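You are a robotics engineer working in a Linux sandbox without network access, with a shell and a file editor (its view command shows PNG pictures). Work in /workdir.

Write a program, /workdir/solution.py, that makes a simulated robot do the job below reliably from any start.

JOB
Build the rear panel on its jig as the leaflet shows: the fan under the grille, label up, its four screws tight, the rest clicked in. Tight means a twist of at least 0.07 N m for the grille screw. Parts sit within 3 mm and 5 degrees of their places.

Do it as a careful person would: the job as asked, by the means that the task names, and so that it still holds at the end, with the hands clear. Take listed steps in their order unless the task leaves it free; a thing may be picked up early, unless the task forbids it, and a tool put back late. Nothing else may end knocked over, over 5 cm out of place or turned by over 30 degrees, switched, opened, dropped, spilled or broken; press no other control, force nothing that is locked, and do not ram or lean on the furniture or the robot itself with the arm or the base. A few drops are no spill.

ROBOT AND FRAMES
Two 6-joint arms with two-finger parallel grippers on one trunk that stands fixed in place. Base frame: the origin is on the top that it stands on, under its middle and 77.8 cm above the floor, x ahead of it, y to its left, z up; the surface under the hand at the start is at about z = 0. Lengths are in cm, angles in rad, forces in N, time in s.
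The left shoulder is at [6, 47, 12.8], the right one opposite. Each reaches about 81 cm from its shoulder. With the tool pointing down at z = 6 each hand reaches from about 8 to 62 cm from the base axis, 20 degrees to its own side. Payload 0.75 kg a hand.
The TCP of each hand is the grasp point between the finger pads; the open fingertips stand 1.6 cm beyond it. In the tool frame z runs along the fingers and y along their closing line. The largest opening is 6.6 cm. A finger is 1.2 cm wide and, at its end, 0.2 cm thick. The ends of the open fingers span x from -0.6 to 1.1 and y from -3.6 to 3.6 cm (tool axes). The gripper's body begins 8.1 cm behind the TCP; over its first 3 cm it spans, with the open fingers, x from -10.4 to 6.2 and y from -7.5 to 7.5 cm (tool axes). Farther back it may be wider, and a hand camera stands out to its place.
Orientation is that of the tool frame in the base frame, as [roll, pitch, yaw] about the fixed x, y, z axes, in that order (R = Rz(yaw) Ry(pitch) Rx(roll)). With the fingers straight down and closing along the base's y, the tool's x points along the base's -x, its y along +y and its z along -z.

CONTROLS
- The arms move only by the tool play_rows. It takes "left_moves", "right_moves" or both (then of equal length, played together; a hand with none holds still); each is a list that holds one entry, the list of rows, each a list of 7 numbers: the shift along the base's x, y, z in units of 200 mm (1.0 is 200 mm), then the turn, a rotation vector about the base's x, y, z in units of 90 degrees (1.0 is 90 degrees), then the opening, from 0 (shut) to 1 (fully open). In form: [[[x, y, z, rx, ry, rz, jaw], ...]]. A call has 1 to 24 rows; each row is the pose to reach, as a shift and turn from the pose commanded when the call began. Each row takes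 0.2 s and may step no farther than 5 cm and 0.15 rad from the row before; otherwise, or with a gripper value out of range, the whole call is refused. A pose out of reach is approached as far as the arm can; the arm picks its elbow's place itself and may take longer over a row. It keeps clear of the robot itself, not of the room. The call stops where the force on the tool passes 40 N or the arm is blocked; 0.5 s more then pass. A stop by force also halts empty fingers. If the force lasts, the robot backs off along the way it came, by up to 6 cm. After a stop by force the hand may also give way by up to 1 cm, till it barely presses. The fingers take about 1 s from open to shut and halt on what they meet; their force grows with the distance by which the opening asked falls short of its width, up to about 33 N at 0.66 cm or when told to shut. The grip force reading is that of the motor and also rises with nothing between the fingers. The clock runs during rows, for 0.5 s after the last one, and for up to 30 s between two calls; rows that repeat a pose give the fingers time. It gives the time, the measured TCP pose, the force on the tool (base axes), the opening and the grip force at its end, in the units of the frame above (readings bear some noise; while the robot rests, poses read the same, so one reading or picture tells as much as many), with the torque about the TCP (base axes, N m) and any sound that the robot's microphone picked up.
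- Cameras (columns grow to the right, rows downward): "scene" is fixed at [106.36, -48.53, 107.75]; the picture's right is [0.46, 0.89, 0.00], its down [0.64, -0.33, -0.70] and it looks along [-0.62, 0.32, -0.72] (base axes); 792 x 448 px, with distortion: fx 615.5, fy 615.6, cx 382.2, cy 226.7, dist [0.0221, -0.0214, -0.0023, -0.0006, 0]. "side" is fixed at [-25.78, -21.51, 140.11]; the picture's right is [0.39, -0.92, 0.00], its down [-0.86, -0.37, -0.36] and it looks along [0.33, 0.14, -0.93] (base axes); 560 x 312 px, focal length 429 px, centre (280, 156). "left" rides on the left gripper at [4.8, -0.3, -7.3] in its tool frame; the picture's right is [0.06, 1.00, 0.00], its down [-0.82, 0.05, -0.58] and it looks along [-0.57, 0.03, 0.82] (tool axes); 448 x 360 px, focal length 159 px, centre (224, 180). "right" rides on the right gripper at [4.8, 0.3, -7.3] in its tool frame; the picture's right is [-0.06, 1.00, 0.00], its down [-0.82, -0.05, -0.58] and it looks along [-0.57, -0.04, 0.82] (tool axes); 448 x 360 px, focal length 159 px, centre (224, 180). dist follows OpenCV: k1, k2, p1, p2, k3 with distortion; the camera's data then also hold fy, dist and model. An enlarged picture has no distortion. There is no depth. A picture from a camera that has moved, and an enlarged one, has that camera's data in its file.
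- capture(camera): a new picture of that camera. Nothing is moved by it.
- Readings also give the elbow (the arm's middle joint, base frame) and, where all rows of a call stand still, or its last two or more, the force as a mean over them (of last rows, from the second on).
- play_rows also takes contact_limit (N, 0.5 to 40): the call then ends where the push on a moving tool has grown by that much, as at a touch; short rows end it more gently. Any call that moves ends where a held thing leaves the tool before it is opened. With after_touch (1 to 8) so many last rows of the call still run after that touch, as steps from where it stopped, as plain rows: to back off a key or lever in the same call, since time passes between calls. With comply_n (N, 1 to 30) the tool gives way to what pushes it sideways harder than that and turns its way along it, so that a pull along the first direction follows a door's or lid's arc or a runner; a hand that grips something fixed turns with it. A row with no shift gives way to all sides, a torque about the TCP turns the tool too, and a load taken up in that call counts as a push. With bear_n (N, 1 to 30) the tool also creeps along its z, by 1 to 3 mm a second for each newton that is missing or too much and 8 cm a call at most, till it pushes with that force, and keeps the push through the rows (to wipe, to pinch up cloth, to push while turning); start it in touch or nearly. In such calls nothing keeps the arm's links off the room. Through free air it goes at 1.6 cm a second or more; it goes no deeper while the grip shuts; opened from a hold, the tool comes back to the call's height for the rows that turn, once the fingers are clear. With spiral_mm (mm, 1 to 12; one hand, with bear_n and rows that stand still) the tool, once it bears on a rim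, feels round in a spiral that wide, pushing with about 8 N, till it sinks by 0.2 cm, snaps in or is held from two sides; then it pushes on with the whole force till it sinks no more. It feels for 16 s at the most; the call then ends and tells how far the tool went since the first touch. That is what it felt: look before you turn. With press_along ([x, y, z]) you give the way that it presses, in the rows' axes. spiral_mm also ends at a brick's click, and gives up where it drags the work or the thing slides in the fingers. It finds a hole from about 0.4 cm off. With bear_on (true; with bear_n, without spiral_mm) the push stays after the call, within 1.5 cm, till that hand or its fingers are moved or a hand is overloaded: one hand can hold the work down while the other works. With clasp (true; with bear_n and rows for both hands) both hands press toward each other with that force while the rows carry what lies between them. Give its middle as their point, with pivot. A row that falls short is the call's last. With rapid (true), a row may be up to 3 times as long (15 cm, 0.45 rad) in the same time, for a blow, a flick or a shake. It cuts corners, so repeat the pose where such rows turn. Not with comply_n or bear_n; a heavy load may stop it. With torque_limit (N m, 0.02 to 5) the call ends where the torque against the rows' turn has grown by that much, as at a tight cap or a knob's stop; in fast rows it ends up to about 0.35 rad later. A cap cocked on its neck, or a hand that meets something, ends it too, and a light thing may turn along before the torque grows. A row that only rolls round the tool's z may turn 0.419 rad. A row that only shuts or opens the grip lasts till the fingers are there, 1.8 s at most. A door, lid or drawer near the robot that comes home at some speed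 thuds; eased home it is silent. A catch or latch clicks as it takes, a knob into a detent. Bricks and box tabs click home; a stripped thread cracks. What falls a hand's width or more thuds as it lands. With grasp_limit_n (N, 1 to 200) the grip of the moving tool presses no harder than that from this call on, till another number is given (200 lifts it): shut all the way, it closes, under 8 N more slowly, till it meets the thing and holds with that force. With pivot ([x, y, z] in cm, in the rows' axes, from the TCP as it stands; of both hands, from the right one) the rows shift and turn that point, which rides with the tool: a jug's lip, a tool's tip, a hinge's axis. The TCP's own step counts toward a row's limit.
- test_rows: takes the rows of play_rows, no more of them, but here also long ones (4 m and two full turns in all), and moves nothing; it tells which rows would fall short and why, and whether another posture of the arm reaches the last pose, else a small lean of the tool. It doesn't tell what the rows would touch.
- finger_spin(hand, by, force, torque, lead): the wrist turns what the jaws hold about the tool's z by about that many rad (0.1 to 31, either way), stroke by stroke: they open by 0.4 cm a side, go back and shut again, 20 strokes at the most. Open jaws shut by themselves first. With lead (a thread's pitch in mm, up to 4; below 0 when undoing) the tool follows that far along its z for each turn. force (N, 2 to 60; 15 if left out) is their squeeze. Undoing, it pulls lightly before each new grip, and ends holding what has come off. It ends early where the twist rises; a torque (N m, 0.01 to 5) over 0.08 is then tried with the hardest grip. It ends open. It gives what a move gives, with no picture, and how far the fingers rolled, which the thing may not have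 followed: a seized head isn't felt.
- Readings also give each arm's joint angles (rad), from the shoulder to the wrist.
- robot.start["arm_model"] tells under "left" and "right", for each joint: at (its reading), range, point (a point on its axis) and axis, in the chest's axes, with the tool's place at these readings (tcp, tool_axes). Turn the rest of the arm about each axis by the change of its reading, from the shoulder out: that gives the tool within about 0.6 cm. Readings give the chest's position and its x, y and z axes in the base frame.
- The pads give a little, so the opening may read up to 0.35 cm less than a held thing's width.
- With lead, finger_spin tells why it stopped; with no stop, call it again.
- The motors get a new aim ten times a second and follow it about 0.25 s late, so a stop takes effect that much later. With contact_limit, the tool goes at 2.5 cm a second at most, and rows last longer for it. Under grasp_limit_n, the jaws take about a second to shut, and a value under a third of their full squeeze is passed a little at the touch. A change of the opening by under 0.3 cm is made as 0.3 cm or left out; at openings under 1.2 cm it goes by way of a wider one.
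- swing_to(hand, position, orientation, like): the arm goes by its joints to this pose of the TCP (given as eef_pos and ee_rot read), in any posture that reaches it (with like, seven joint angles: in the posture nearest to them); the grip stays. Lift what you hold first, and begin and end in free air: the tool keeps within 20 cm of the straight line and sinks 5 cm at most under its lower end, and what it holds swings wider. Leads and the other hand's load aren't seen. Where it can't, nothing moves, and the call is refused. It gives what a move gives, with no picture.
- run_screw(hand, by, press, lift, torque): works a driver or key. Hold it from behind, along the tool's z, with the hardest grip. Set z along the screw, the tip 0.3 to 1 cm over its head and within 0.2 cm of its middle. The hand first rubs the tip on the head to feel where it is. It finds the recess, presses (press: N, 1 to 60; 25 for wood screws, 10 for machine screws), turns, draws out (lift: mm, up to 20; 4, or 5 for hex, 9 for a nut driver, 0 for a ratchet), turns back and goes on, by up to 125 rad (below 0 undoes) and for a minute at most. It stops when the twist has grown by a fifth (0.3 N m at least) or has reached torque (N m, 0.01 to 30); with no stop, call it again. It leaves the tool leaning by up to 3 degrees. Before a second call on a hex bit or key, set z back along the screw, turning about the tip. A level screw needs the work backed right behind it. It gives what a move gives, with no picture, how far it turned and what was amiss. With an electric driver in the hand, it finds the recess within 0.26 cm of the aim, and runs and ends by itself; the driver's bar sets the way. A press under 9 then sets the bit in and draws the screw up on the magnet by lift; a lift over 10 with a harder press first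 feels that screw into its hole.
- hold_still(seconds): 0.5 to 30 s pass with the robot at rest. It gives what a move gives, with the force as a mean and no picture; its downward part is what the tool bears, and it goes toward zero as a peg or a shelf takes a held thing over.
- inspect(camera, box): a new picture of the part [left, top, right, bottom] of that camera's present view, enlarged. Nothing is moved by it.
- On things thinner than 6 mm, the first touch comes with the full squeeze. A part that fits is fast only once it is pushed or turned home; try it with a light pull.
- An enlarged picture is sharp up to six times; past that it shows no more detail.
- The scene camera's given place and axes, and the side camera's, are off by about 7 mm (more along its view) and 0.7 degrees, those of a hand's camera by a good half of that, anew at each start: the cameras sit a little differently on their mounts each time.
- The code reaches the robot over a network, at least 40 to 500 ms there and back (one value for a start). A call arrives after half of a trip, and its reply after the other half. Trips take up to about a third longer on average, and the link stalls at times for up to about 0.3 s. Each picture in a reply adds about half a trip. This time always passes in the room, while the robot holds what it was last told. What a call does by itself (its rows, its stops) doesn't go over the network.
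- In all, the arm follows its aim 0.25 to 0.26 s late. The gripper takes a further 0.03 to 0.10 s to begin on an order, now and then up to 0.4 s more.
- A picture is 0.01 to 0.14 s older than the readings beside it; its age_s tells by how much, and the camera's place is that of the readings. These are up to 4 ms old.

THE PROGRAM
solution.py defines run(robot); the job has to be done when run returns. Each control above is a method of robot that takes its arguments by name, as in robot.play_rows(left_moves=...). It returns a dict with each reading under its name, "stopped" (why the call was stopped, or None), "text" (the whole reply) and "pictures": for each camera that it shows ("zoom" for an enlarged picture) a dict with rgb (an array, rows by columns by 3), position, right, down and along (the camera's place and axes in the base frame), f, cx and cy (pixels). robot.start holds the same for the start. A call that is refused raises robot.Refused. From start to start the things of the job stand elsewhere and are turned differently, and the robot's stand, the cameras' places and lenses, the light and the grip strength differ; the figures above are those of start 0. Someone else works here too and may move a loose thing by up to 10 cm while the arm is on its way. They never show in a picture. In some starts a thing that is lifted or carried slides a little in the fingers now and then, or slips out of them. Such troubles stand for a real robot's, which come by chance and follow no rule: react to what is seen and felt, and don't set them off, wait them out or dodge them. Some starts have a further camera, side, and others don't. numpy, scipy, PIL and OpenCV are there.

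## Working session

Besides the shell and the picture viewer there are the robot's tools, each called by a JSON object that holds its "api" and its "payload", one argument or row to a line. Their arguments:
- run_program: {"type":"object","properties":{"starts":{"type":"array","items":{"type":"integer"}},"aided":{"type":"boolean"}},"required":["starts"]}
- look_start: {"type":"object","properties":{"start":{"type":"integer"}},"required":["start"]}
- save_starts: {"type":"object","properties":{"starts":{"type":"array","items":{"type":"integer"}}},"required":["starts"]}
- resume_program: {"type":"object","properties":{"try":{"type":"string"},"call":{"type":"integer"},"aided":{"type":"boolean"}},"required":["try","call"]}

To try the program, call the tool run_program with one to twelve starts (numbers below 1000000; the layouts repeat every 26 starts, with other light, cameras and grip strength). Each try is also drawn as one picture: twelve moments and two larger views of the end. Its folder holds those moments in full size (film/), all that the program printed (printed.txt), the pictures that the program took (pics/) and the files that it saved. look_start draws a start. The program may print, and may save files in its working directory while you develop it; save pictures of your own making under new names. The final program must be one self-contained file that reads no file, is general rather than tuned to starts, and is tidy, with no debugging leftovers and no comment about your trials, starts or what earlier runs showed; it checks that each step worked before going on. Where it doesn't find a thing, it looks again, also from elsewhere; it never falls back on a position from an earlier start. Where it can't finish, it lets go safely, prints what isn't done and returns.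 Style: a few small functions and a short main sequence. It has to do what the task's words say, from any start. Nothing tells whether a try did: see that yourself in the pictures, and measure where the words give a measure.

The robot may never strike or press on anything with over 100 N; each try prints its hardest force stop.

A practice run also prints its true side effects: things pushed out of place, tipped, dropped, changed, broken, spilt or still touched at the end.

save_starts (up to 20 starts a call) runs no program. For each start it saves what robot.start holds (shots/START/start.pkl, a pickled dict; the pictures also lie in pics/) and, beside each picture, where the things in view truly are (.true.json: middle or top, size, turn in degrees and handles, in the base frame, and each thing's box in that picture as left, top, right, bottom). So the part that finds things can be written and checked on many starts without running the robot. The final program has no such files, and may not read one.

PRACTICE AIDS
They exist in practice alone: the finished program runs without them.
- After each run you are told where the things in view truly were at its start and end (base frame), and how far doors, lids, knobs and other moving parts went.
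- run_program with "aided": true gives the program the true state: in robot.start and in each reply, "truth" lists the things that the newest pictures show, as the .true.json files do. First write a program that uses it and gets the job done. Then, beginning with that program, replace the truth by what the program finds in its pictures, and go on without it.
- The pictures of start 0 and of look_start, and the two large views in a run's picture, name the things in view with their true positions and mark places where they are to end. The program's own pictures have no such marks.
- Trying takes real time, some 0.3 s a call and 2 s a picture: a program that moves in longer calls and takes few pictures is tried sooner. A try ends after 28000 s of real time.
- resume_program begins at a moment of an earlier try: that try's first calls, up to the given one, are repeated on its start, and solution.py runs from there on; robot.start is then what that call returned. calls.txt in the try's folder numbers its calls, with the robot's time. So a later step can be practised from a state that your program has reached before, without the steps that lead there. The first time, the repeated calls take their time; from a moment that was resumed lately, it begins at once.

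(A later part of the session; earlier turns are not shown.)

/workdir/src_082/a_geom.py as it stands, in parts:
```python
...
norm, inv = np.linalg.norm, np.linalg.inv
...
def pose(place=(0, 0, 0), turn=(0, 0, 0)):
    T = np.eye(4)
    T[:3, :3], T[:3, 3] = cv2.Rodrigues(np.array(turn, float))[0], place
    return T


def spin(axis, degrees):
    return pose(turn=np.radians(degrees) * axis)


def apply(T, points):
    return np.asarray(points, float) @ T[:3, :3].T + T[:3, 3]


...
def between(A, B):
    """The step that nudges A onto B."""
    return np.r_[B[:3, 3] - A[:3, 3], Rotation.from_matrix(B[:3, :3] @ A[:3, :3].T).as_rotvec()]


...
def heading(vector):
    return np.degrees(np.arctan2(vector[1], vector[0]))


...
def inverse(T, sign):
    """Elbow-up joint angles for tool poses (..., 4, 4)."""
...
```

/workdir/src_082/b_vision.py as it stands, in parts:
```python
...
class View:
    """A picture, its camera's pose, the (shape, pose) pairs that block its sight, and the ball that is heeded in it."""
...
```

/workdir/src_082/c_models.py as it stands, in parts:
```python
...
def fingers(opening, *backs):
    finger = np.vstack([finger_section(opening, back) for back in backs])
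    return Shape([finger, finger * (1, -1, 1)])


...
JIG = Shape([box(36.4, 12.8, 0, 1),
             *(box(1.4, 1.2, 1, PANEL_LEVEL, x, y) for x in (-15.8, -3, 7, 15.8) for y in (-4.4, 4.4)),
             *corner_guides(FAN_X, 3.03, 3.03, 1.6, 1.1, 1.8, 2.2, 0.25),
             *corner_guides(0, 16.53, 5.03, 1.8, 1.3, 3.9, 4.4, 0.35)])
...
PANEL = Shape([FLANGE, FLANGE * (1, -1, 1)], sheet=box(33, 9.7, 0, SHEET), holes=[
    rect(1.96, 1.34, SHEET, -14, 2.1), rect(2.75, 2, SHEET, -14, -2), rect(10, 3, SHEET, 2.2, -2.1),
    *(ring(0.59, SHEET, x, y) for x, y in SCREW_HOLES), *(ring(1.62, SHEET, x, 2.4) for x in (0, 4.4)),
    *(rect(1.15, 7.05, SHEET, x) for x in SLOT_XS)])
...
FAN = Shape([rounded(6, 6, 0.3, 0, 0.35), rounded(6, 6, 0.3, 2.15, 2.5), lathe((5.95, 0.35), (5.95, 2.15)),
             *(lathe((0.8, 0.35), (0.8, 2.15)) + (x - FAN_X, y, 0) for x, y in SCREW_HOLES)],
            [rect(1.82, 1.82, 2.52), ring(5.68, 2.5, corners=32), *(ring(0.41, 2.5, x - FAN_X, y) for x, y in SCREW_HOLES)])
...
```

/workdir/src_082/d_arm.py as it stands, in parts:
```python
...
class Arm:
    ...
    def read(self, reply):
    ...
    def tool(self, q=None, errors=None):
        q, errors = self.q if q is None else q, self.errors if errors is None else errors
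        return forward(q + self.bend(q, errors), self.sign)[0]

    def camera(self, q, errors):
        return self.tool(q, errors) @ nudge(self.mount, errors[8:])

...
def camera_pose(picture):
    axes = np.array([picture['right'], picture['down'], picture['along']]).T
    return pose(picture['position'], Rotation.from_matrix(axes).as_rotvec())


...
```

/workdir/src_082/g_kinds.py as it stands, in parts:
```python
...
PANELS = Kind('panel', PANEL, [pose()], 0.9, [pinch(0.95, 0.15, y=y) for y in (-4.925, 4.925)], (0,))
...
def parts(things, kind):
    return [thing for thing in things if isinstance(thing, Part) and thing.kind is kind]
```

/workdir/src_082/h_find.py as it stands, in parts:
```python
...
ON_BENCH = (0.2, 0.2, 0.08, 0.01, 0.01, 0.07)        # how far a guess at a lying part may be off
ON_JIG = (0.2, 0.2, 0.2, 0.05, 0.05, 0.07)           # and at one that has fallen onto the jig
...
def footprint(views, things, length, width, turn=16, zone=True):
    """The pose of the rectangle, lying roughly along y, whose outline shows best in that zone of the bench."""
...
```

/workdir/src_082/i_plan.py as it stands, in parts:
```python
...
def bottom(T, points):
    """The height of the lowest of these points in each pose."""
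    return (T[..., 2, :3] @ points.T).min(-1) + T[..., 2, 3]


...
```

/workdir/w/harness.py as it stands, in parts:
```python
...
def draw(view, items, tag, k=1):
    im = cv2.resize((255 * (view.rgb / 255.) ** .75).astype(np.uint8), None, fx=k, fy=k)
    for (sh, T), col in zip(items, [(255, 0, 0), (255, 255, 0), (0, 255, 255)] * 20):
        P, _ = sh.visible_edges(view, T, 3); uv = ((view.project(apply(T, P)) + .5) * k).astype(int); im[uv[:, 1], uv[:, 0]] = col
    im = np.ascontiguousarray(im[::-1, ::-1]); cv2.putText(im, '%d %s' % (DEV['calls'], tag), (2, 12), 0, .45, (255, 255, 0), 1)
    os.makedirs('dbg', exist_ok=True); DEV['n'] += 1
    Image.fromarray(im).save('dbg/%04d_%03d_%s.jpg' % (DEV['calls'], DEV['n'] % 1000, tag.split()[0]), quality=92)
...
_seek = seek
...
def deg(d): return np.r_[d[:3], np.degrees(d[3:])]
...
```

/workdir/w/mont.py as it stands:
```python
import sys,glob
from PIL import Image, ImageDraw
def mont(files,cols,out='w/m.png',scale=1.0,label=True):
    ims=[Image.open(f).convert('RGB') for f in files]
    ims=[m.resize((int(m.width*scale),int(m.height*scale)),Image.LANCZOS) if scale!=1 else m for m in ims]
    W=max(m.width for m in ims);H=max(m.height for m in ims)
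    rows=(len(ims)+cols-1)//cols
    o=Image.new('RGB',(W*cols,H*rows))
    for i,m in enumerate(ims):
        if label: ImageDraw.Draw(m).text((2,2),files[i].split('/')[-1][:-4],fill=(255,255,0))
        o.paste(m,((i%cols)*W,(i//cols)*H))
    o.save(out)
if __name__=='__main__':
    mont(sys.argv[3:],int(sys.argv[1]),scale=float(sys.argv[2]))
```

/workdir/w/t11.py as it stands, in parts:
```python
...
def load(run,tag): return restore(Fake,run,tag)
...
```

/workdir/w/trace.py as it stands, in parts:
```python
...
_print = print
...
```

```bash
cd /workdir; awk -F'[][]' '$2>=378 && $2<=440' runs/083_start88/dev.txt | cut -c1-230
```

```text
[378] play_rows right {'right_moves': 3} t 677.2 [5.77, -32.98, 2.95] F [1.1, 4.6, -3.4] w 2.28 0.0  
[378]    follow want [0, 0, 0, 9, -3, -4] miss [-3, 2, 1, -1, 1, 0] aim-q [-4, -21, -3, 2, -1, -3] tip miss [ 0.08 -0.07 -0.02]
[379] play_rows right {'right_moves': 3} t 678.4 [5.9, -33.11, 3.02] F [0.6, -3.0, 0.8] w 2.28 0.1  
[379]    follow want [0, 2, 0, -4, 2, 4] miss [1, 2, 0, 2, -5, 3] aim-q [0, -1, -4, -2, 2, 5] tip miss [-0.06  0.08 -0.07]
[380] play_rows right {'right_moves': 3} t 679.6 [5.8, -33.05, 3.01] F [-0.4, 2.5, -3.8] w 2.28 0.2  
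[380]    follow want [0, 0, 0, 3, -5, 2] miss [-1, 0, 1, -1, -3, -6] aim-q [-2, -22, -3, 2, -6, -2] tip miss [ 0.05  0.02 -0.04]
[381] play_rows right {'right_moves': 4} t 681.2 [5.76, -33.78, 2.06] F [1.3, 1.8, 2.2] w 2.28 0.0  
[381]    follow want [0, 8, 36, 1, -47, -7] miss [0, 0, -2, -2, 3, 2] aim-q [0, -2, 1, 0, -1, -2] tip miss [0.04 0.03 0.05]
[382] play_rows right {'right_moves': 3} t 682.4 [5.79, -33.26, 2.35] F [-0.3, 3.9, -3.7] w 2.28 0.1  
[382]    follow want [0, -11, 0, -2, -11, 0] miss [-2, 19, 0, 2, 1, -1] aim-q [-3, -25, -4, -2, -3, -3] tip miss [-0.01 -0.24 -0.23]
[383] play_rows right {'right_moves': 3} t 683.6 [5.8, -33.32, 2.19] F [0.3, -0.2, 2.7] w 2.28 0.1  
[383]    follow want [0, 20, 0, 0, 0, 2] miss [0, 11, -1, 0, 3, 1] aim-q [-1, 11, -5, 0, 4, 2] tip miss [-0.01 -0.17 -0.1 ]
[384] play_rows right {'right_moves': 3} t 684.7 [5.75, -33.46, 2.13] F [-0.2, -1.5, 2.5] w 2.28 0.1  
[384]    follow want [0, 9, 0, 2, 3, 0] miss [-1, 2, 0, -1, -1, 1] aim-q [-2, 7, -4, 2, 4, 0] tip miss [ 0.03 -0.02 -0.03]
[385] play_rows right {'right_moves': 3} t 685.9 [5.76, -33.72, 1.8] F [-1.2, -2.7, 5.2] w 2.28 0.0  
[385]    follow want [0, 29, 0, 0, 0, 0] miss [0, 4, 0, 0, 0, 2] aim-q [-1, 10, -4, 0, 1, 1] tip miss [-0.   -0.06 -0.05]
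[386] play_rows right {'right_moves': 3} t 687.1 [5.77, -33.73, 1.82] F [-0.4, 1.0, 0.8] w 0.27 33.3  
[387] play_rows right {'right_moves': 4} t 688.5 [5.79, -33.58, 4.93] F [-0.2, 0.1, -5.5] w 0.27 33.3  
[387]    follow want [0, -99, -35, -2, 134, 5] miss [-1, 12, -1, -1, 4, 0] aim-q [-2, -22, -12, -4, 8, 1] tip miss [ 0.03 -0.17 -0.11]
[388] play_rows right {'right_moves': 13} t 691.9 [10.46, -20.88, 4.85] F [-3.2, -6.6, 1.0] w 0.27 32.6  
[388]    follow want [-393, 48, -137, 325, -379, -873] miss [-6, -6, 4, 8, -5, -10] aim-q [-10, 2, -8, 10, -9, -14] tip miss [0.08 0.04 0.09]
[389] play_rows right {'right_moves': 4} t 693.3 [10.55, -20.88, 2.42] F [0.6, 1.4, 4.3] w 0.27 33.2  
[389]    follow want [-6, 60, 38, 40, -98, -59] miss [2, 0, -1, 5, 3, -2] aim-q [-5, 5, 4, 11, -3, -10] tip miss [-0.13  0.04  0.05]
[390] play_rows right {'right_moves': 3} t 694.5 [10.38, -20.84, 2.08] F [0.4, -0.4, 9.4] w 0.27 33.3  
[390]    follow want [2, 14, 5, 13, -16, -13] miss [2, 1, 3, -3, -8, 1] aim-q [3, 6, 7, 5, -13, -8] tip miss [ 0.04  0.   -0.11]
[391] play_rows right {'right_moves': 3} t 695.7 [10.35, -20.87, 1.98] F [0.2, 2.6, -3.1] w 2.18 0.1  
[392] play_rows right {'right_moves': 4} t 697.1 [11.12, -21.41, 4.95] F [0.0, 0.4, -5.8] w 2.18 0.1  
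[392]    follow want [-32, -79, -36, -41, 115, 29] miss [-2, 8, -4, 3, -4, -5] aim-q [-7, -23, -14, 2, 1, -6] tip miss [ 0.09  0.14 -0.12]
[392] PRINT fit screw 4: the screw is not where it was
[393] play_rows right {'right_moves': 17} t 701.1 [7.67, -20.39, 20.01] F [0.1, 1.2, -4.7] w 2.18 0.1  
[393]    follow want [558, -159, -376, -624, 566, -456] miss [2, 8, -4, -3, -4, 8] aim-q [3, -23, -14, -3, 0, -1] tip miss [-0.04  0.25 -0.09]
[394] play_rows right {'right_moves': 3} t 702.3 [7.62, -20.4, 20.02] F [-1.1, 1.5, 0.9] w 6.6 0.0  
[396] play_rows right {'right_moves': 5} t 704.1 [8.45, -21.52, 10.25] F [-0.3, 0.4, 4.1] w 6.6 0.2  
[396]    follow want [-19, 64, 278, -30, -332, 86] miss [3, -3, -4, 1, 3, 1] aim-q [-2, 4, -1, 0, -3, 2] tip miss [-0.12  0.08  0.17]
[397] identify 0.84 ('screw', array([ 10.2 , -21.04,   0.7 ]), array([ 0.,  0., -1.])) area 2435
[397] PLAN screw right from [ 10.2 -21.    0.7] to [40.3 -8.6  0.8] z -0.34 final False lean 42 28 w 0.4 10.3 s
[398] play_rows right {'right_moves': 21} t 719.5 [11.39, -18.71, 4.02] F [0.7, 1.9, 2.9] w 1.5 0.0  
[398]    follow want [-294, 673, -511, 279, 515, 1293] miss [0, -8, -1, -2, 4, -1] aim-q [0, -2, 1, 1, 0, 0] tip miss [0.04 0.02 0.28]
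[399] fit screw share 0.61 moved [ 0.04  0.09  0.08 -0.06  0.05 -1.02] at [ 10.24 -20.95   1.48]
[400] play_rows right {'right_moves': 3} t 721.0 [11.29, -19.58, 3.05] F [1.0, 9.7, -3.3] w 1.5 0.0  
[400]    follow want [-8, -9, 46, 5, -40, 7] miss [0, -8, 2, -4, 2, 2] aim-q [-4, -38, 3, 4, -1, 3] tip miss [ 0.09 -0.03  0.21]
[401] play_rows right {'right_moves': 3} t 722.1 [11.36, -19.59, 3.15] F [1.5, 2.2, -4.7] w 1.5 0.1  
[401]    follow want [0, -6, 0, -4, 4, 2] miss [-1, -6, 2, 0, -1, 3] aim-q [-1, -39, -3, -1, 4, 4] tip miss [ 0.01 -0.    0.11]
[402] play_rows right {'right_moves': 3} t 723.3 [11.36, -19.64, 3.19] F [0.0, 0.8, -5.2] w 1.5 0.1  
[402]    follow want [0, -3, 0, 0, 2, 3] miss [1, -3, -1, 0, 0, 1] aim-q [0, -39, -6, 2, 4, 4] tip miss [0.   0.06 0.07]
[403] play_rows right {'right_moves': 4} t 724.7 [11.25, -20.51, 2.22] F [1.1, 9.3, -3.0] w 1.5 0.2  
[403]    follow want [0, -8, 54, 0, -56, 0] miss [1, -1, 5, 0, -4, 0] aim-q [0, -39, 7, 2, -6, 0] tip miss [-0.03 -0.1  -0.06]
[404] play_rows right {'right_moves': 3} t 725.9 [11.25, -20.52, 2.2] F [-0.5, 4.5, -1.9] w 1.5 0.1  
[404]    follow want [0, 0, 4, 0, -2, 0] miss [0, 1, 2, 0, 0, 0] aim-q [-1, -18, 4, 2, -1, -1] tip miss [-0.02 -0.09 -0.04]
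[405] play_rows right {'right_moves': 3} t 727.1 [11.21, -20.61, 2.22] F [-0.2, -0.2, -0.8] w 1.5 0.0  
[405]    follow want [0, 0, 3, 0, 0, 0] miss [0, 0, 1, -1, -3, 0] aim-q [-1, -19, 4, 1, -2, 0] tip miss [ 0.03  0.   -0.04]
[406] play_rows right {'right_moves': 3} t 728.3 [11.21, -20.6, 2.24] F [-0.4, -5.7, -0.1] w 0.24 33.3  
[407] play_rows right {'right_moves': 4} t 729.7 [11.2, -20.39, 5.33] F [-0.4, -0.5, -6.0] w 0.24 33.3  
[407]    follow want [0, -63, -18, 0, 81, 0] miss [-1, -1, 8, 0, -4, 1] aim-q [-2, -39, -5, 2, 1, 0] tip miss [ 0.   -0.2  -0.09]
[408] fit screw share 0.77 moved [-0.01 -0.01  0.01 -0.5   0.24  0.04] at [ 10.23 -20.76   4.58]
[408] GAUGE screw change [-0.01 -0.    0.02 -0.43  0.29 -0.09] vs nominal [-0.03 -0.    0.05 -0.13  0.29 -0.08] w 0.24 depth 9.71
[409] play_rows right {'right_moves': 24} t 735.5 [32.87, -9.6, 8.91] F [-5.9, -6.0, -0.1] w 0.27 33.3  
[410] play_rows right {'right_moves': 7} t 737.5 [39.67, -9.6, 4.1] F [0.6, 0.7, 3.6] w 0.27 33.3  
[410]    follow want [-753, 192, -443, 538, -498, -1651] miss [-1, 0, -7, -3, 2, 1] aim-q [-1, 0, -2, 3, 0, -4] tip miss [0.2  0.04 0.19]
[411] play_rows right {'right_moves': 4} t 738.9 [39.85, -9.63, 1.65] F [1.4, 0.9, 2.9] w 0.27 32.9  
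[411]    follow want [-1, 37, 18, 12, -51, -35] miss [2, -5, 3, 1, -4, -3] aim-q [-2, -5, 5, 6, -6, -7] tip miss [-0.03  0.08  0.16]
[412] play_rows right {'right_moves': 3} t 740.0 [39.76, -9.58, 1.59] F [6.6, 4.6, -3.2] w 0.27 33.4  
[412]    follow want [0, -2, 0, 5, 0, -5] miss [1, -3, -4, -4, 2, 5] aim-q [1, -42, -7, 1, 2, 0] tip miss [0.08 0.04 0.22]
[413] play_rows right {'right_moves': 3} t 741.2 [39.81, -9.66, 1.62] F [-0.3, 0.2, -4.9] w 0.27 33.2  
[413]    follow want [0, -4, 0, 0, 0, 1] miss [0, -3, 1, 5, -1, -1] aim-q [1, -44, -3, 5, -2, 2] tip miss [-0.01  0.12  0.2 ]
[414] play_rows right {'right_moves': 3} t 742.4 [39.75, -9.58, 1.71] F [5.1, 4.5, -3.8] w 0.27 33.1  
[414]    follow want [0, -3, 0, 5, 0, -2] miss [0, -1, -2, -2, 1, 3] aim-q [0, -43, -6, 1, 1, -1] tip miss [0.06 0.01 0.1 ]
[415] play_rows right {'right_moves': 3} t 743.6 [39.93, -9.59, 1.57] F [2.9, 0.5, 8.9] w 0.27 33.0  
[415]    follow want [3, 5, 2, -6, -12, 2] miss [1, 3, 5, 5, -6, 0] aim-q [4, -1, 8, 2, -9, 4] tip miss [-0.13  0.04 -0.26]
[416] play_rows right {'right_moves': 3} t 744.8 [39.9, -9.62, 1.45] F [3.0, 3.0, -0.5] w 1.46 0.0  
[417] play_rows right {'right_moves': 4} t 746.2 [40.61, -11.07, 3.8] F [-1.0, 0.0, -5.3] w 1.46 0.1  
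[417]    follow want [-28, -45, -15, -17, 65, 10] miss [1, -2, -4, 7, 1, -2] aim-q [-2, -45, -15, 4, 4, 2] tip miss [0.02 0.22 0.3 ]
[417] PRINT fit screw 4: the screw is not where it was
[418] play_rows right {'right_moves': 15} t 749.9 [38.0, -9.64, 19.6] F [1.6, 1.6, -4.3] w 1.46 0.0  
[418]    follow want [338, -214, -223, -745, 285, -478] miss [1, -3, 5, 0, -8, 1] aim-q [4, -45, -5, -3, -5, -2] tip miss [ 0.    0.06 -0.01]
[419] play_rows right {'right_moves': 3} t 751.6 [38.01, -9.61, 19.7] F [-2.3, -3.1, -1.8] w 6.6 0.2  
[421] play_rows right {'right_moves': 5} t 753.4 [37.71, -9.15, 10.14] F [1.1, 1.1, 3.7] w 6.6 0.0  
[421]    follow want [14, 52, 241, -19, -286, 81] miss [4, 5, -6, -2, 3, 1] aim-q [7, 1, -2, -4, -3, 5] tip miss [-0.08  0.19 -0.05]
[422] identify 0.78 ('screw', array([40.26, -8.15,  0.38]), array([-0.39,  0.88,  0.26])) area 2016
[422] PLAN screw right from [40.3 -8.2  0.4] to [ 10.  -20.7   0.2] z 0.26 final False lean 9 9 w 0.85 4.4 s
[423] play_rows right {'right_moves': 13} t 761.4 [39.71, -7.82, 4.49] F [-5.8, -6.6, 0.1] w 1.9 0.0  
[423]    follow want [-50, 309, -360, 96, 270, 1048] miss [-4, 0, -5, 1, 2, -6] aim-q [-5, -2, -15, 3, 2, -2] tip miss [ 0.19 -0.03  0.15]
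[424] fit screw share 0.58 moved [ 0.01 -0.01  0.01 -0.11 -0.06  0.66] at [40.55 -8.78  0.21]
[425] play_rows right {'right_moves': 3} t 762.8 [40.03, -8.23, 3.02] F [1.8, 3.4, 2.9] w 1.9 0.0  
[425]    follow want [-6, 9, 29, -3, -42, -13] miss [2, -3, 0, 1, -3, 5] aim-q [-1, -6, 1, -3, -6, 2] tip miss [-0.06  0.15  0.16]
[426] play_rows right {'right_moves': 3} t 764.0 [39.95, -7.98, 3.29] F [-3.1, -3.3, -1.2] w 1.9 0.0  
[426]    follow want [0, 0, -6, 6, 4, 2] miss [0, 0, 6, -5, -4, 0] aim-q [1, -24, -6, -3, -4, 2] tip miss [ 0.04 -0.12 -0.12]
[427] play_rows right {'right_moves': 3} t 765.2 [40.03, -8.09, 3.02] F [5.6, 6.1, 0.6] w 1.9 0.1  
[427]    follow want [0, 0, 5, -5, -3, 0] miss [-1, 1, -6, 4, 9, -2] aim-q [0, -23, -5, 0, 4, -1] tip miss [-0.05  0.    0.15]
[428] play_rows right {'right_moves': 3} t 766.4 [39.98, -8.07, 3.16] F [-4.3, -5.8, -1.7] w 1.9 0.0  
[428]    follow want [0, 0, -5, 2, 8, -1] miss [0, -1, 2, -1, -1, -2] aim-q [1, -24, -9, 0, -1, -3] tip miss [ 0.01 -0.02  0.01]
[429] play_rows right {'right_moves': 4} t 767.8 [40.12, -8.26, 1.94] F [1.5, 2.3, 3.2] w 1.9 0.0  
[429]    follow want [-2, 6, 33, -6, -43, 2] miss [0, -2, 5, 0, -3, 1] aim-q [-2, -6, 4, -2, -4, 3] tip miss [-0.06 -0.04 -0.03]
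[430] play_rows right {'right_moves': 3} t 769.0 [40.13, -8.28, 1.65] F [-0.4, -2.0, 6.8] w 1.9 0.0  
[430]    follow want [0, 8, 0, 0, 0, 0] miss [0, 2, 2, 0, 1, -2] aim-q [2, -2, -4, -1, -1, -2] tip miss [-0.07 -0.06 -0.14]
[431] play_rows right {'right_moves': 3} t 770.2 [40.14, -8.24, 1.65] F [-1.7, -2.2, 0.5] w 0.78 32.7  
[432] play_rows right {'right_moves': 4} t 771.6 [40.12, -8.28, 4.24] F [-0.4, -0.5, -4.8] w 0.78 32.9  
[432]    follow want [0, -33, -43, 2, 75, -11] miss [0, -8, 1, 1, 0, -1] aim-q [1, -51, -9, 1, -1, -3] tip miss [0.03 0.05 0.41]
[433] fit screw share 0.78 moved [ 0.12 -0.02  0.05  1.04  0.93 -0.1 ] at [40.63 -8.85  2.85]
[433] GAUGE screw change [ 0.1   0.02 -0.09  1.63  0.74  0.03] vs nominal [ 0.04 -0.01  0.06  0.15 -1.89 -0.15] w 0.78 depth 9.31
[434] play_rows right {'right_moves': 22} t 777.0 [10.87, -19.44, 5.19] F [2.3, 0.0, 3.4] w 0.78 33.0  
[434]    follow want [526, -675, 1081, 119, -308, 940] miss [2, 5, 9, 2, -5, 2] aim-q [3, 0, 8, 0, -7, 4] tip miss [-0.14 -0.3  -0.36]
[435] play_rows right {'right_moves': 4} t 778.4 [10.63, -19.51, 2.51] F [0.6, 1.1, 3.6] w 0.78 32.9  
[435]    follow want [2, 61, 40, 1, -91, 5] miss [-4, -1, 9, 2, -8, -5] aim-q [0, -3, 12, 3, -12, -2] tip miss [ 0.07 -0.21 -0.18]
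[436] play_rows right {'right_moves': 3} t 779.6 [10.66, -19.68, 2.31] F [0.8, 6.5, -1.2] w 0.78 32.8  
[436]    follow want [-3, 0, 8, 0, -7, -3] miss [-1, 0, 0, -1, 2, -3] aim-q [-4, -24, 7, 0, -6, -5] tip miss [ 0.03 -0.04  0.02]
[437] play_rows right {'right_moves': 3} t 780.8 [10.72, -19.81, 1.8] F [0.5, 0.9, 3.8] w 0.78 32.9  
[437]    follow want [-2, 11, 6, 1, -17, -5] miss [4, 3, -5, -4, 4, 6] aim-q [1, 0, 3, -2, -2, 3] tip miss [-0.03  0.08  0.03]
[438] play_rows right {'right_moves': 3} t 782.0 [10.73, -19.81, 1.74] F [1.2, 2.9, -2.6] w 1.97 0.1  
[439] play_rows right {'right_moves': 4} t 783.4 [10.78, -19.27, 4.96] F [1.8, -0.5, -6.0] w 1.97 0.1  
[439]    follow want [2, -51, -56, 2, 107, -1] miss [1, 14, -5, -2, 3, 5] aim-q [3, -31, -10, 0, 0, 1] tip miss [ 0.01 -0.   -0.28]
[440] fit screw share 0.57 moved [-0.03 -0.07 -0.05 -0.15  0.    0.04] at [ 10.   -20.82   0.12]
[440] PLAN screw right from [ 10.  -20.1   0.3] to [23.3  4.   3.2] z 1.00 final True lean 39 36 w 0.85 2.1 s
```

```bash
cd /workdir; for f in runs/0{67,68,69,76,77,81,83}_*/dev.txt; do grep -H -A0 "PLAN none\|PLAN makeshift" $f | sed 's/runs.//;s/.dev.txt//' ; done | cut -c1-120; cat w/t37.py; cat src/c_models.py | head -64
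```

```text
067_start0:[320] PLAN none screw [ 37.06 -18.86   0.38]
067_start10:[241] PLAN none screw [33.79 -5.4   0.38]
--
067_start10:[249] PLAN none screw [33.89 -5.37  0.38]
--
067_start10:[333] PLAN none screw [33.83 -5.3   0.38]
--
067_start10:[429] PLAN none screw [ 25.32 -36.97   0.38]
--
067_start10:[495] PLAN none screw [  4.67 -34.22   0.38]
067_start11:[290] PLAN none screw [29.97  0.08  1.38]
--
067_start11:[323] PLAN none screw [30.01  0.06  1.38]
--
067_start11:[323] PLAN none screw [30.01  0.06  1.38]
--
067_start11:[323] PLAN none screw [30.01  0.06  1.38]
--
067_start11:[323] PLAN none screw [30.01  0.06  1.38]
067_start9:[589] PLAN none screw [21.27 20.36  1.38]
068_start13:[161] PLAN none screw [ 24.72 -21.39   1.38]
068_start13:[161] PLAN makeshift right w 1.9 lean 11 room 0.37
--
068_start13:[1105] PLAN none slot blank [ 8.93 -0.95  0.86]
068_start13:[1105] PLAN makeshift right w 0.47 lean 27 room 0.44
068_start19:[471] PLAN none screw [33.03 -9.22  0.7 ]
068_start19:[471] PLAN makeshift right w 0.4 lean 31 room 0.29
068_start22:[155] PLAN none screw [20.77  3.59  1.38]
068_start22:[155] PLAN makeshift right w 1.4 lean 6 room 0.32
068_start23:[822] PLAN none rocker [ 1.21 35.47  0.81]
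068_start23:[822] PLAN makeshift left w 2.69 lean 29 room 0.42
069_start0:[226] PLAN none screw [33.36 -8.4   0.7 ]
069_start0:[226] PLAN makeshift right w 0.9 lean 25 room 0.27
--
069_start0:[420] PLAN none screw [-5.88 65.66  0.38]
069_start0:[420] PLAN makeshift left w 0.55 lean 47 room 0.02
069_start24:[1597] PLAN none grommet [ 21.35 -39.73   0.79]
069_start24:[1597] PLAN makeshift right w 2.3 lean 8 room 0.40
069_start25:[1649] PLAN none slot blank [ 2.92 31.86  0.89]
069_start25:[1649] PLAN makeshift left w 0.97 lean 12 room 0.47
076_start30:[807] PLAN none panel [28.09  2.15  0.8 ]
076_start30:[807] PLAN makeshift left w -0.15 lean 1 room 0.31
076_start36:[463] PLAN none screw [  4.75 -34.2    0.38]
076_start36:[463] PLAN makeshift right w 1.9 lean 24 room 0.24
--
076_start36:[484] PLAN none screw [  4.85 -34.57   0.38]
076_start36:[484] PLAN makeshift right w 0.9 lean 59 room -0.25
--
076_start36:[508] PLAN none screw [  5.17 -34.63   0.38]
--
076_start36:[508] PLAN none screw [  5.17 -34.63   0.38]
076_start36:[508] PLAN makeshift right w 0.10000000000000003 lean 47 room -0.08
076_start38:[546] PLAN none screw [31.67  3.46  4.4 ]
076_start38:[546] PLAN makeshift left w 1.35 lean 3 room 0.35
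077_start39:[159] PLAN none screw [ 24.67 -21.41   1.38]
077_start39:[159] PLAN makeshift right w 1.9 lean 11 room 0.37
--
077_start39:[1121] PLAN none slot blank [ 8.88 -0.93  0.84]
077_start39:[1121] PLAN makeshift right w 0.47 lean 27 room 0.43
077_start43:[376] PLAN none screw [ 39.87 -14.17   0.14]
077_start43:[376] PLAN makeshift right w 1.35 lean 1 room 0.26
--
077_start43:[428] PLAN none screw [-2.6  66.18  0.38]
077_start43:[428] PLAN makeshift left w 1.0999999999999999 lean 33 room 0.27
077_start48:[149] PLAN none screw [20.85  3.55  1.38]
077_start48:[149] PLAN makeshift right w 0.55 lean 11 room 0.29
077_start49:[872] PLAN none rocker [ 1.23 35.47  0.84]
077_start49:[872] PLAN makeshift left w 2.69 lean 22 room 0.41
077_start50:[1180] PLAN none grommet [ 21.31 -39.77   0.8 ]
077_start50:[1180] PLAN makeshift right w 1.9999999999999998 lean 30 room 0.47
081_start62:[376] PLAN none screw [  4.7  -34.23   0.38]
081_start62:[376] PLAN makeshift right w 1.0999999999999999 lean 23 room 0.27
081_start65:[151] PLAN none screw [ 24.58 -21.38   1.38]
081_start65:[151] PLAN makeshift right w 1.9 lean 3 room 0.44
081_start73:[336] PLAN none screw [ 45.95 -16.28   0.14]
081_start73:[336] PLAN makeshift right w 1.9 lean 0 room 0.24
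--
081_start73:[389] PLAN none screw [ 25.45 -39.06   0.38]
081_start73:[389] PLAN makeshift right w 1.35 lean 25 room 0.32
081_start74:[146] PLAN none screw [20.86  3.56  1.38]
081_start74:[146] PLAN makeshift right w 1.0999999999999999 lean 11 room 0.25
081_start75:[838] PLAN none rocker [ 1.23 35.52  0.8 ]
081_start75:[838] PLAN makeshift left w 2.69 lean 21 room 0.47
081_start76:[1157] PLAN none grommet [ 21.39 -39.67   0.8 ]
081_start76:[1157] PLAN makeshift right w 1.9999999999999998 lean 30 room 0.38
--
081_start76:[1166] PLAN none grommet [ 21.36 -39.72   0.81]
081_start76:[1166] PLAN makeshift right w 1.9999999999999998 lean 31 room 0.23
083_start88:[373] PLAN none screw [  4.74 -34.21   0.38]
083_start88:[373] PLAN makeshift right w 1.0999999999999999 lean 28 room 0.17
"""Monte Carlo: a part moved by up to 10 cm; can it still be got at?  t37.py SEED N"""
exec(open('/workdir/w/t11.py').read())
import sys,glob
rng=np.random.default_rng(int(sys.argv[1])); N=int(sys.argv[2]); out=[]; t00=time.time()
runs=[r.split('/')[-1] for r in sorted(glob.glob('/workdir/runs/077_*')+glob.glob('/workdir/runs/068_*'))]
TAG={FANS:'fan1',PANELS:'panel1',SCREWS:'screw1',ROCKERS:'rocker1',INLETS:'inlet1',PORT_BLANKS:'portblank1',GROMMETS:'grommet1',SLOT_BLANKS:'slotblank1'}
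def dense(kind):
    P=kind.shape.points; lo,hi=P.min(0),P.max(0); G=np.array(list(product(*(np.linspace(a,b,2+int((b-a)/.5)) for a,b in zip(lo,hi)))))
    return np.vstack([P,G[kind.shape.distance(G)<.01]])
D={k:dense(k) for k in KINDS}
def solid_gap(things,p,T):
    pts=apply(T,D[p.kind]); return min((t.shape if t.cover is t.shape.solids or t.shape is JIG or not t.cover else Shape(t.cover)).distance(apply(inv(t.T),pts[pts[:,2]>pts[:,2].min()+.05])).min() for t in things if t is not p)
while len(out)<N:
    run=rng.choice(runs); kind=[FANS,PANELS,SCREWS,SCREWS,SCREWS,SCREWS,ROCKERS,INLETS,PORT_BLANKS,GROMMETS,GROMMETS,SLOT_BLANKS,SLOT_BLANKS,SLOT_BLANKS,SLOT_BLANKS][rng.integers(15)]
    try: arms,things,jig=load(run,TAG[kind])
    except IndexError: continue
    if not any(t.T is jig.T and t is not jig for t in things): things+=surroundings(jig)
    ps=loose(things,kind)
    if not ps: continue
    p=ps[rng.integers(len(ps))]; staged=rng.random()<.4 and kind is not PANELS
    if staged: S=stages(p,things,kind.rests); p.T=S[rng.integers(len(S)//3)]
    for _ in range(30):
        a=rng.uniform(0,7); m=p.middle()*(1,1,0); T=pose(m+rng.uniform(2,10)*np.array([np.cos(a),np.sin(a),0]))@spin(Z,rng.uniform(-60,60)*(.2 if kind is PANELS else 1))@pose(-m)@p.T
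        c=apply(T,kind.shape.middle); g=solid_gap(things,p,T)
        if g>0.02 and on_bench(things,c) and (ground(things,apply(T,kind.shape.points))==ground(things,p.middle())).all(): break
    else: continue
    p.T=T; r=_plan(arms,p,raised(jig.T,PANEL_LEVEL)@kind.seats[0],True,0); o='plan'
    if not r:
        try: _makeshift(arms,p); o='makeshift'
        except Trouble: o='FAIL'
    out.append(dict(run=run,tag=TAG[kind],i=things.index(p),T=T,o=o,kind=kind.name,gap=g,staged=staged))
    if o=='FAIL': _print(run,kind.name,c.round(1),'yaw %.0f'%heading(T[:3,0]),'gap %.1f'%g,'staged'*staged,flush=True)
pickle.dump(out,open('/workdir/w/mc%s.pkl'%sys.argv[1],'wb'))
_print(Counter((o['kind'],o['o']) for o in out),'%.0f s'%(time.time()-t00))


# ---------------------------------------------------------------- the things of the job

TIP = np.array([0.35, 0, 1.64])                      # middle of the fingertips' end, in the tool frame
OPEN, SHUT = 6.6, 0.06
FAN_X, PANEL_LEVEL, SHEET = -8, 3.5, 0.2
SCREW_HOLES = [(FAN_X + a, b) for a, b in ((-2.5, -2.5), (2.5, 2.5), (-2.5, 2.5), (2.5, -2.5))]
SLOT_XS = 8.9 + 2.032 * np.arange(4)


def corner_guides(x, half_x, half_y, leg_x, leg_y, straight, top, chamfer):
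    profile = (0, 1), (0.5, 1), (0, straight), (chamfer, top), (0.5, top)
    for a, b in product((-1, 1), repeat=2):
        yield np.array([(x + a * (half_x + t), b * (half_y + s), z) for t, z in profile for s in (-leg_y, 0.5)])
        yield np.array([(x + a * (half_x + s), b * (half_y + t), z) for t, z in profile for s in (-leg_x, 0)])


def finger_section(opening, back):
    """The corners of one finger, so far behind its end."""
    return np.array([(x, opening / 2 + y, TIP[2] - back) for x in (-0.14 - 0.363 * back, 0.85 + 0.197 * back)
                     for y in (0.1 * back, min(0.155 + 0.465 * back, 2.9))])


def fingers(opening, *backs):
    finger = np.vstack([finger_section(opening, back) for back in backs])
    return Shape([finger, finger * (1, -1, 1)])


def blank(length, width, plug_length, plug_width, rib_length, rib_width):
    return Shape([plug(plug_length, plug_width, 0, 0.58, 0.12), box(length, width, 0.58, 0.69),
                  box(rib_length, rib_width, 0.69, 1.7)])


def paddle(*profile):
    return np.array([(x, y, z) for x, top in profile for y in (-0.55, 0.55) for z in (1.6, top)])


JIG = Shape([box(36.4, 12.8, 0, 1),
             *(box(1.4, 1.2, 1, PANEL_LEVEL, x, y) for x in (-15.8, -3, 7, 15.8) for y in (-4.4, 4.4)),
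             *corner_guides(FAN_X, 3.03, 3.03, 1.6, 1.1, 1.8, 2.2, 0.25),
             *corner_guides(0, 16.53, 5.03, 1.8, 1.3, 3.9, 4.4, 0.35)])
FLANGE = np.array([(x, y, z) for x in (-16.5, 16.5) for y, z in ((5, 0), (5, 1.6), (4.85, 1.6), (4.85, SHEET))])
PANEL = Shape([FLANGE, FLANGE * (1, -1, 1)], sheet=box(33, 9.7, 0, SHEET), holes=[
    rect(1.96, 1.34, SHEET, -14, 2.1), rect(2.75, 2, SHEET, -14, -2), rect(10, 3, SHEET, 2.2, -2.1),
    *(ring(0.59, SHEET, x, y) for x, y in SCREW_HOLES), *(ring(1.62, SHEET, x, 2.4) for x in (0, 4.4)),
    *(rect(1.15, 7.05, SHEET, x) for x in SLOT_XS)])
COVER = Shape([box(33, 9.7, 0, SHEET)])
FAN = Shape([rounded(6, 6, 0.3, 0, 0.35), rounded(6, 6, 0.3, 2.15, 2.5), lathe((5.95, 0.35), (5.95, 2.15)),
             *(lathe((0.8, 0.35), (0.8, 2.15)) + (x - FAN_X, y, 0) for x, y in SCREW_HOLES)],
            [rect(1.82, 1.82, 2.52), ring(5.68, 2.5, corners=32), *(ring(0.41, 2.5, x - FAN_X, y) for x, y in SCREW_HOLES)])
SCREW = Shape([lathe((0.3, 0), (0.493, 0.155), (0.493, 0.975)), lathe((0.85, 0.975), (0.85, 1.3), (0.73, 1.4))],
              [ring(0.73, 1.4), ring(0.557, 1.4)])
ROCKER = Shape([plug(1.9, 1.28, 0, 1.3, 0.15), box(2.19, 1.55, 1.3, 1.6),
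                paddle((-0.85, 1.8), (0, 1.89)), paddle((0, 1.89), (0.85, 2.15))])
INLET = Shape([plug(2.7, 1.95, 0, 1.8, 0.18), rounded(3.1, 2.4, 0.2, 1.8, 2.5)],
              [np.c_[[-1.2, 1.2, 1.2, 0.7, -0.7, -1.2], [-0.8, -0.8, 0.3, 0.8, 0.8, 0.3], [2.5] * 6]])
GROMMET = Shape([lathe((1.3, 0), (1.59, 0.19), (1.59, 0.7)), lathe((2.3, 0.7), (2.3, 1.3), (2.02, 1.42))])
PORT_BLANK = blank(10.6, 3.6, 9.94, 2.93, 4.4, 0.56)
SLOT_BLANK = blank(7.82, 1.71, 6.98, 1.09, 3.6, 0.47)
JIG_FITTINGS = [*JIG.solids[1:], box(8.2, 1, 1, 1.05, 0, -5.7), *(box(1, 1, 1, 1.2, x, y) for x in (-17.4, 17.4) for y in (-5.6, 5.6))]
LEAFLET = Shape([np.vstack([rect(42.5, 19, 0), rect(42.5, 4, 26.5, 0, 7.5)])])
DRIVER_STAND = Shape([box(20, 8.5, 0, 6, 0, -0.25), lathe((4.6, 6), (4.6, 20)) - (4.35, 0.5, 0), box(5.2, 6.2, 6, 23.5, 4.35, -0.8)])
SCREW_REST = Shape([box(11, 3, 0, 1.2)])
```

```bash
cd /workdir; cat w/t11.py; cat exp/drop.py; cat > w/t44.py <<'EOF'
"""082_83 offline: the slipped panel"""
exec(open('/workdir/w/t11.py').read())
import json
arms,things,jig=load('083_start83','panel1'); panel=parts(things,PANELS)[0]; things.remove(panel)
def fview(run,name,arm,opening):
    j=json.load(open('/workdir/runs/%s/pics/%s.json'%(run,name))); j['rgb']=np.array(Image.open('/workdir/runs/%s/pics/%s.png'%(run,name)).convert('RGB'))
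    arm.q=inverse(camera_pose(j)@inv(arm.mount),arm.sign); arm.opening=opening
    return View(j,arm.camera(arm.q,arm.errors),[(fingers(opening,0,5.9,9),arm.tool())])
if __name__=='__main__':
    R='082_start83'; L=arms[0]
    v=fview(R,'228_left',L,6.6)
    g=pose((35.4,3.3,3.2))@spin(Z,-90)
    best=max((_seek(v,PANEL,g@spin(X,a)@pose(-PANEL.middle),(.4,.4,.4,.08,.08,.1)) for a in range(-50,51,5)),key=lambda f:f.share)
    _print(best.share,best.crosswise,apply(best.T,PANEL.middle),np.degrees(np.arccos(best.T[2,2])),bottom(best.T,PANEL.points))
    T=best.T; ims=[]
    for n,arm in (('230_zoom',0),('239_zoom',0),('250_zoom',0),('257_zoom',1),('268_zoom',1),('279_zoom',0)):
        v=fview(R,n,arms[arm],1.25); v.blockers+=[(t.shape,t.T) for t in things if t.shape is JIG or t.shape is FAN]
        for sp in (ON_BENCH,ON_JIG):
            f=_seek(v,PANEL,T,sp); _print(n,'%.2f %.2f'%(f.share,f.crosswise),deg(between(T,f.T)))
        os.chdir('/workdir/w'); draw(v,[(PANEL,f.T)],n)
EOF
rm -rf w/dbg; python w/t44.py; python w/mont.py 3 0.9 w/dbg/*.jpg
```

```text
exec(open('/workdir/w/sv.py').read())
class Fake:
    start={'left_joint angles':[0]*7,'right_joint angles':[0]*7}
def load(run,tag): return restore(Fake,run,tag)
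def reply(run,call): return [r for r in pickle.load(open('/workdir/runs/%s/replies.pkl'%run,'rb')) if r['call']<=call][-1]
def setq(arm,r): arm.read(dict(r,text=''))
SLIP = {}
_hold_at = hold_at
def hold_at(arm, T, tolerance):
    name = arm.load.kind.name
    if T[2, 3] > 2 and name in SLIP and SLIP[name]:
        d = np.array(SLIP[name].pop(0)) * DEV['scale']; arm.slide(pose(d) @ arm.tool(), learn=False); part = arm.load; arm.load = None; arm.grip(gape(arm.pinch)); arm.grip(0)
        say('DROPPED', name); raise Lost(part)
    _hold_at(arm, T, tolerance)
def experiment(robot):
    SLIP.update({'fan': [(1.5, -2, 1)], 'panel': [(2, 1.5, 0)], 'screw': [(0, -3, 0)], 'rocker': [(-1.5, -2, 0)], 'inlet': [(2, -1.5, 0)], 'port blank': [(1.5, 1, 0)], 'grommet': [(-1.8, -.3, 0)], 'slot blank': [(.5, 1, 0)]})
    k = int(robot.start['left_eef_pos'][0] * 100) % 2; DEV['scale'] = 1 if int(robot.start['right_eef_pos'][0] * 100) % 3 == 0 else .08; say('set', k, DEV['scale'])
    for name in ('fan', 'panel', 'screw') if k else ('rocker', 'inlet', 'port blank', 'grommet', 'slot blank'): SLIP.pop(name)
    if not k: DEV['until'] = 'tighten'
    DEV['limit'] = 14; _run(robot)
_print2 = print
def print(*a, **k):
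    if k.get('file') is None and 'not where' in str(a[0]): dlog('PRINT', *a); DEV['troubles'] = DEV.get('troubles', 0) + 1
    else: _print2(*a, **k)
0.9208227 0.9685680615110202 [34.81  3.38  3.15] 29.304099558284197 -0.1295673179906247
230_zoom 0.70 0.92 [ 0.01  0.02  0.02 -0.27 -0.18  0.03]
230_zoom 0.71 0.93 [ 0.01  0.02  0.02 -0.27 -0.62  0.  ]
239_zoom 0.88 0.95 [ 0.07 -0.05  0.01 -0.34  0.11  0.2 ]
239_zoom 0.87 0.97 [ 0.08 -0.05  0.01 -0.43  0.45  0.2 ]
250_zoom 0.73 0.82 [ 0.26  0.14  0.06 -0.24 -0.83 -0.55]
250_zoom 0.73 0.79 [ 0.23  0.13  0.07  0.02 -1.92 -0.52]
257_zoom 0.85 0.94 [ 0.13 -0.01  0.11 -0.25  0.17  0.18]
257_zoom 0.87 0.97 [ 0.13 -0.01  0.11 -0.41  0.4   0.19]
268_zoom 0.43 0.23 [-0.51  0.   -0.    0.2   0.07 -1.78]
268_zoom 0.46 0.17 [-0.09 -0.1  -0.3  -2.45  7.14  1.28]
279_zoom 0.64 0.41 [-0.71 -0.13 -0.18 -0.95  0.23  0.5 ]
279_zoom 0.61 0.40 [-0.69 -0.11 -0.18 -1.3   1.3   0.47]
```

View /workdir/w/m.png

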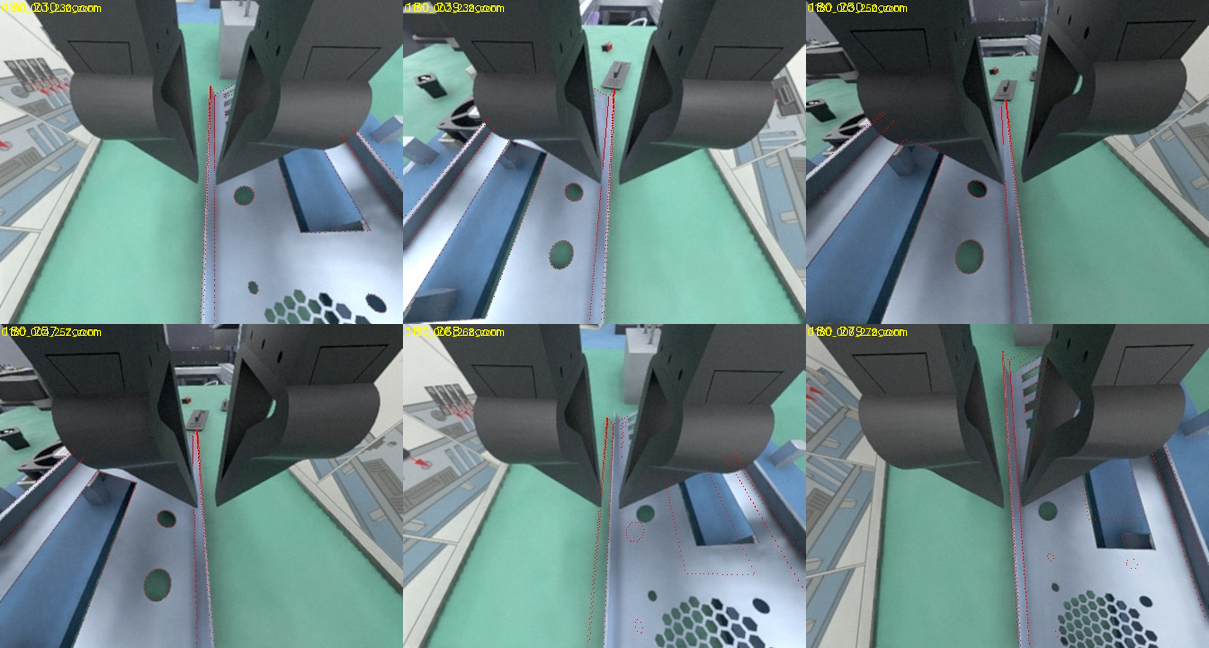

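```bash
cd /workdir; cat > w/t45.py <<'EOF'
__name__='x'
exec(open('/workdir/w/t44.py').read())
import glob
R='082_start83'; L=arms[0]
v0=fview(R,'226_left',L,6.6); g=footprint([v0],things,33,10,44); _print('footprint',g[:3,3],heading(g[:3,0]))
for n,a in (('228_left',0),('235_left',0),('244_left',0),('255_right',1),('263_right',1)):
    v=fview(R,n,arms[a],6.6); v.blockers+=[(t.shape,t.T) for t in things if t.cover]
    for flip in (0,180):
        f=_seek(v,PANEL,g@spin(Z,flip),(0.5, 0.5, 0.05, 0.005, 0.005, 0.03)); _print(n,'%.2f %.2f'%(f.share,f.crosswise),f.T[:3,3],end=' | ')
    _print()
S=[]
for r in sorted(glob.glob('/workdir/runs/0[67][789]_*')+glob.glob('/workdir/runs/081_*')):
    if not os.path.exists(r+'/fits.pkl'): continue
    F=[f for f in pickle.load(open(r+'/fits.pkl','rb')) if f['shape']=='panel' and f['args'] and np.array_equal(f['args'][0],(0.5, 0.5, 0.05, 0.005, 0.005, 0.03))]
    for a,b in zip(F[::2],F[1::2]):
        f=max((a,b),key=lambda f:f['share']); S.append((round(float(f['share']),2),round(float(min(a['share'],b['share'])),2),round(float(f['T'][2,3]),2)))
_print(sorted(S))
EOF
python w/t45.py; python w/fp.py 5 0.6 082_start88 717-766
```

```text
footprint [34.75  3.    0.  ] -90.0
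228_left 0.74 0.45 [34.69  2.87 -0.03] | 228_left 0.66 0.32 [34.69  3.54 -0.03] | 
235_left 0.77 0.43 [34.65  3.75 -0.03] | 235_left 0.72 0.35 [34.66  3.61 -0.03] | 
244_left 0.75 0.34 [34.52  3.48  0.02] | 244_left 0.67 0.32 [34.52  2.24  0.02] | 
255_right 0.76 0.45 [34.77  2.85 -0.01] | 255_right 0.68 0.26 [34.78  2.93 -0.02] | 
263_right 0.77 0.50 [34.77  2.82 -0.01] | 263_right 0.72 0.36 [34.78  2.92 -0.01] | 
[(0.74, 0.55, 0.02), (0.82, 0.6, 0.04), (0.82, 0.62, 0.09), (0.82, 0.65, 0.01), (0.84, 0.61, 0.05), (0.84, 0.62, 0.03), (0.84, 0.67, -0.01), (0.84, 0.68, 0.02), (0.85, 0.59, 0.0), (0.85, 0.61, -0.0), (0.85, 0.64, 0.01), (0.87, 0.6, 0.03), (0.87, 0.62, 0.05), (0.87, 0.67, 0.04), (0.88, 0.62, 0.04), (0.88, 0.67, 0.03), (0.88, 0.69, 0.07), (0.89, 0.6, 0.06), (0.89, 0.64, 0.03), (0.89, 0.66, -0.02), (0.89, 0.66, 0.07), (0.89, 0.68, 0.01), (0.89, 0.7, 0.0), (0.89, 0.7, 0.01), (0.89, 0.71, 0.04), (0.89, 0.73, 0.06), (0.9, 0.62, 0.05), (0.9, 0.66, 0.07), (0.9, 0.67, -0.05), (0.9, 0.7, -0.0), (0.9, 0.7, 0.01), (0.9, 0.71, -0.0), (0.9, 0.71, 0.06), (0.9, 0.74, -0.0), (0.91, 0.59, 0.02), (0.91, 0.68, 0.03), (0.91, 0.69, 0.02), (0.91, 0.7, 0.01), (0.91, 0.7, 0.02), (0.91, 0.71, -0.0), (0.91, 0.74, 0.02), (0.92, 0.56, 0.02), (0.92, 0.66, 0.01), (0.92, 0.68, 0.05), (0.92, 0.7, 0.03), (0.92, 0.7, 0.06), (0.92, 0.7, 0.08), (0.92, 0.71, 0.02), (0.92, 0.72, 0.0), (0.92, 0.72, 0.04), (0.92, 0.73, 0.03), (0.92, 0.76, -0.02), (0.92, 0.76, 0.02), (0.93, 0.7, -0.05), (0.93, 0.71, 0.02), (0.93, 0.72, 0.0), (0.93, 0.72, 0.02), (0.93, 0.72, 0.02), (0.93, 0.72, 0.06), (0.93, 0.73, -0.01), (0.93, 0.74, -0.02), (0.93, 0.74, 0.03), (0.93, 0.76, -0.02), (0.93, 0.76, 0.01), (0.94, 0.66, -0.02), (0.94, 0.72, -0.01), (0.94, 0.72, 0.06), (0.94, 0.73, -0.03), (0.96, 0.73, 0.0), (0.96, 0.76, 0.04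), (0.96, 0.78, -0.03), (0.97, 0.74, 0.02), (0.97, 0.76, 0.01)]
16
```

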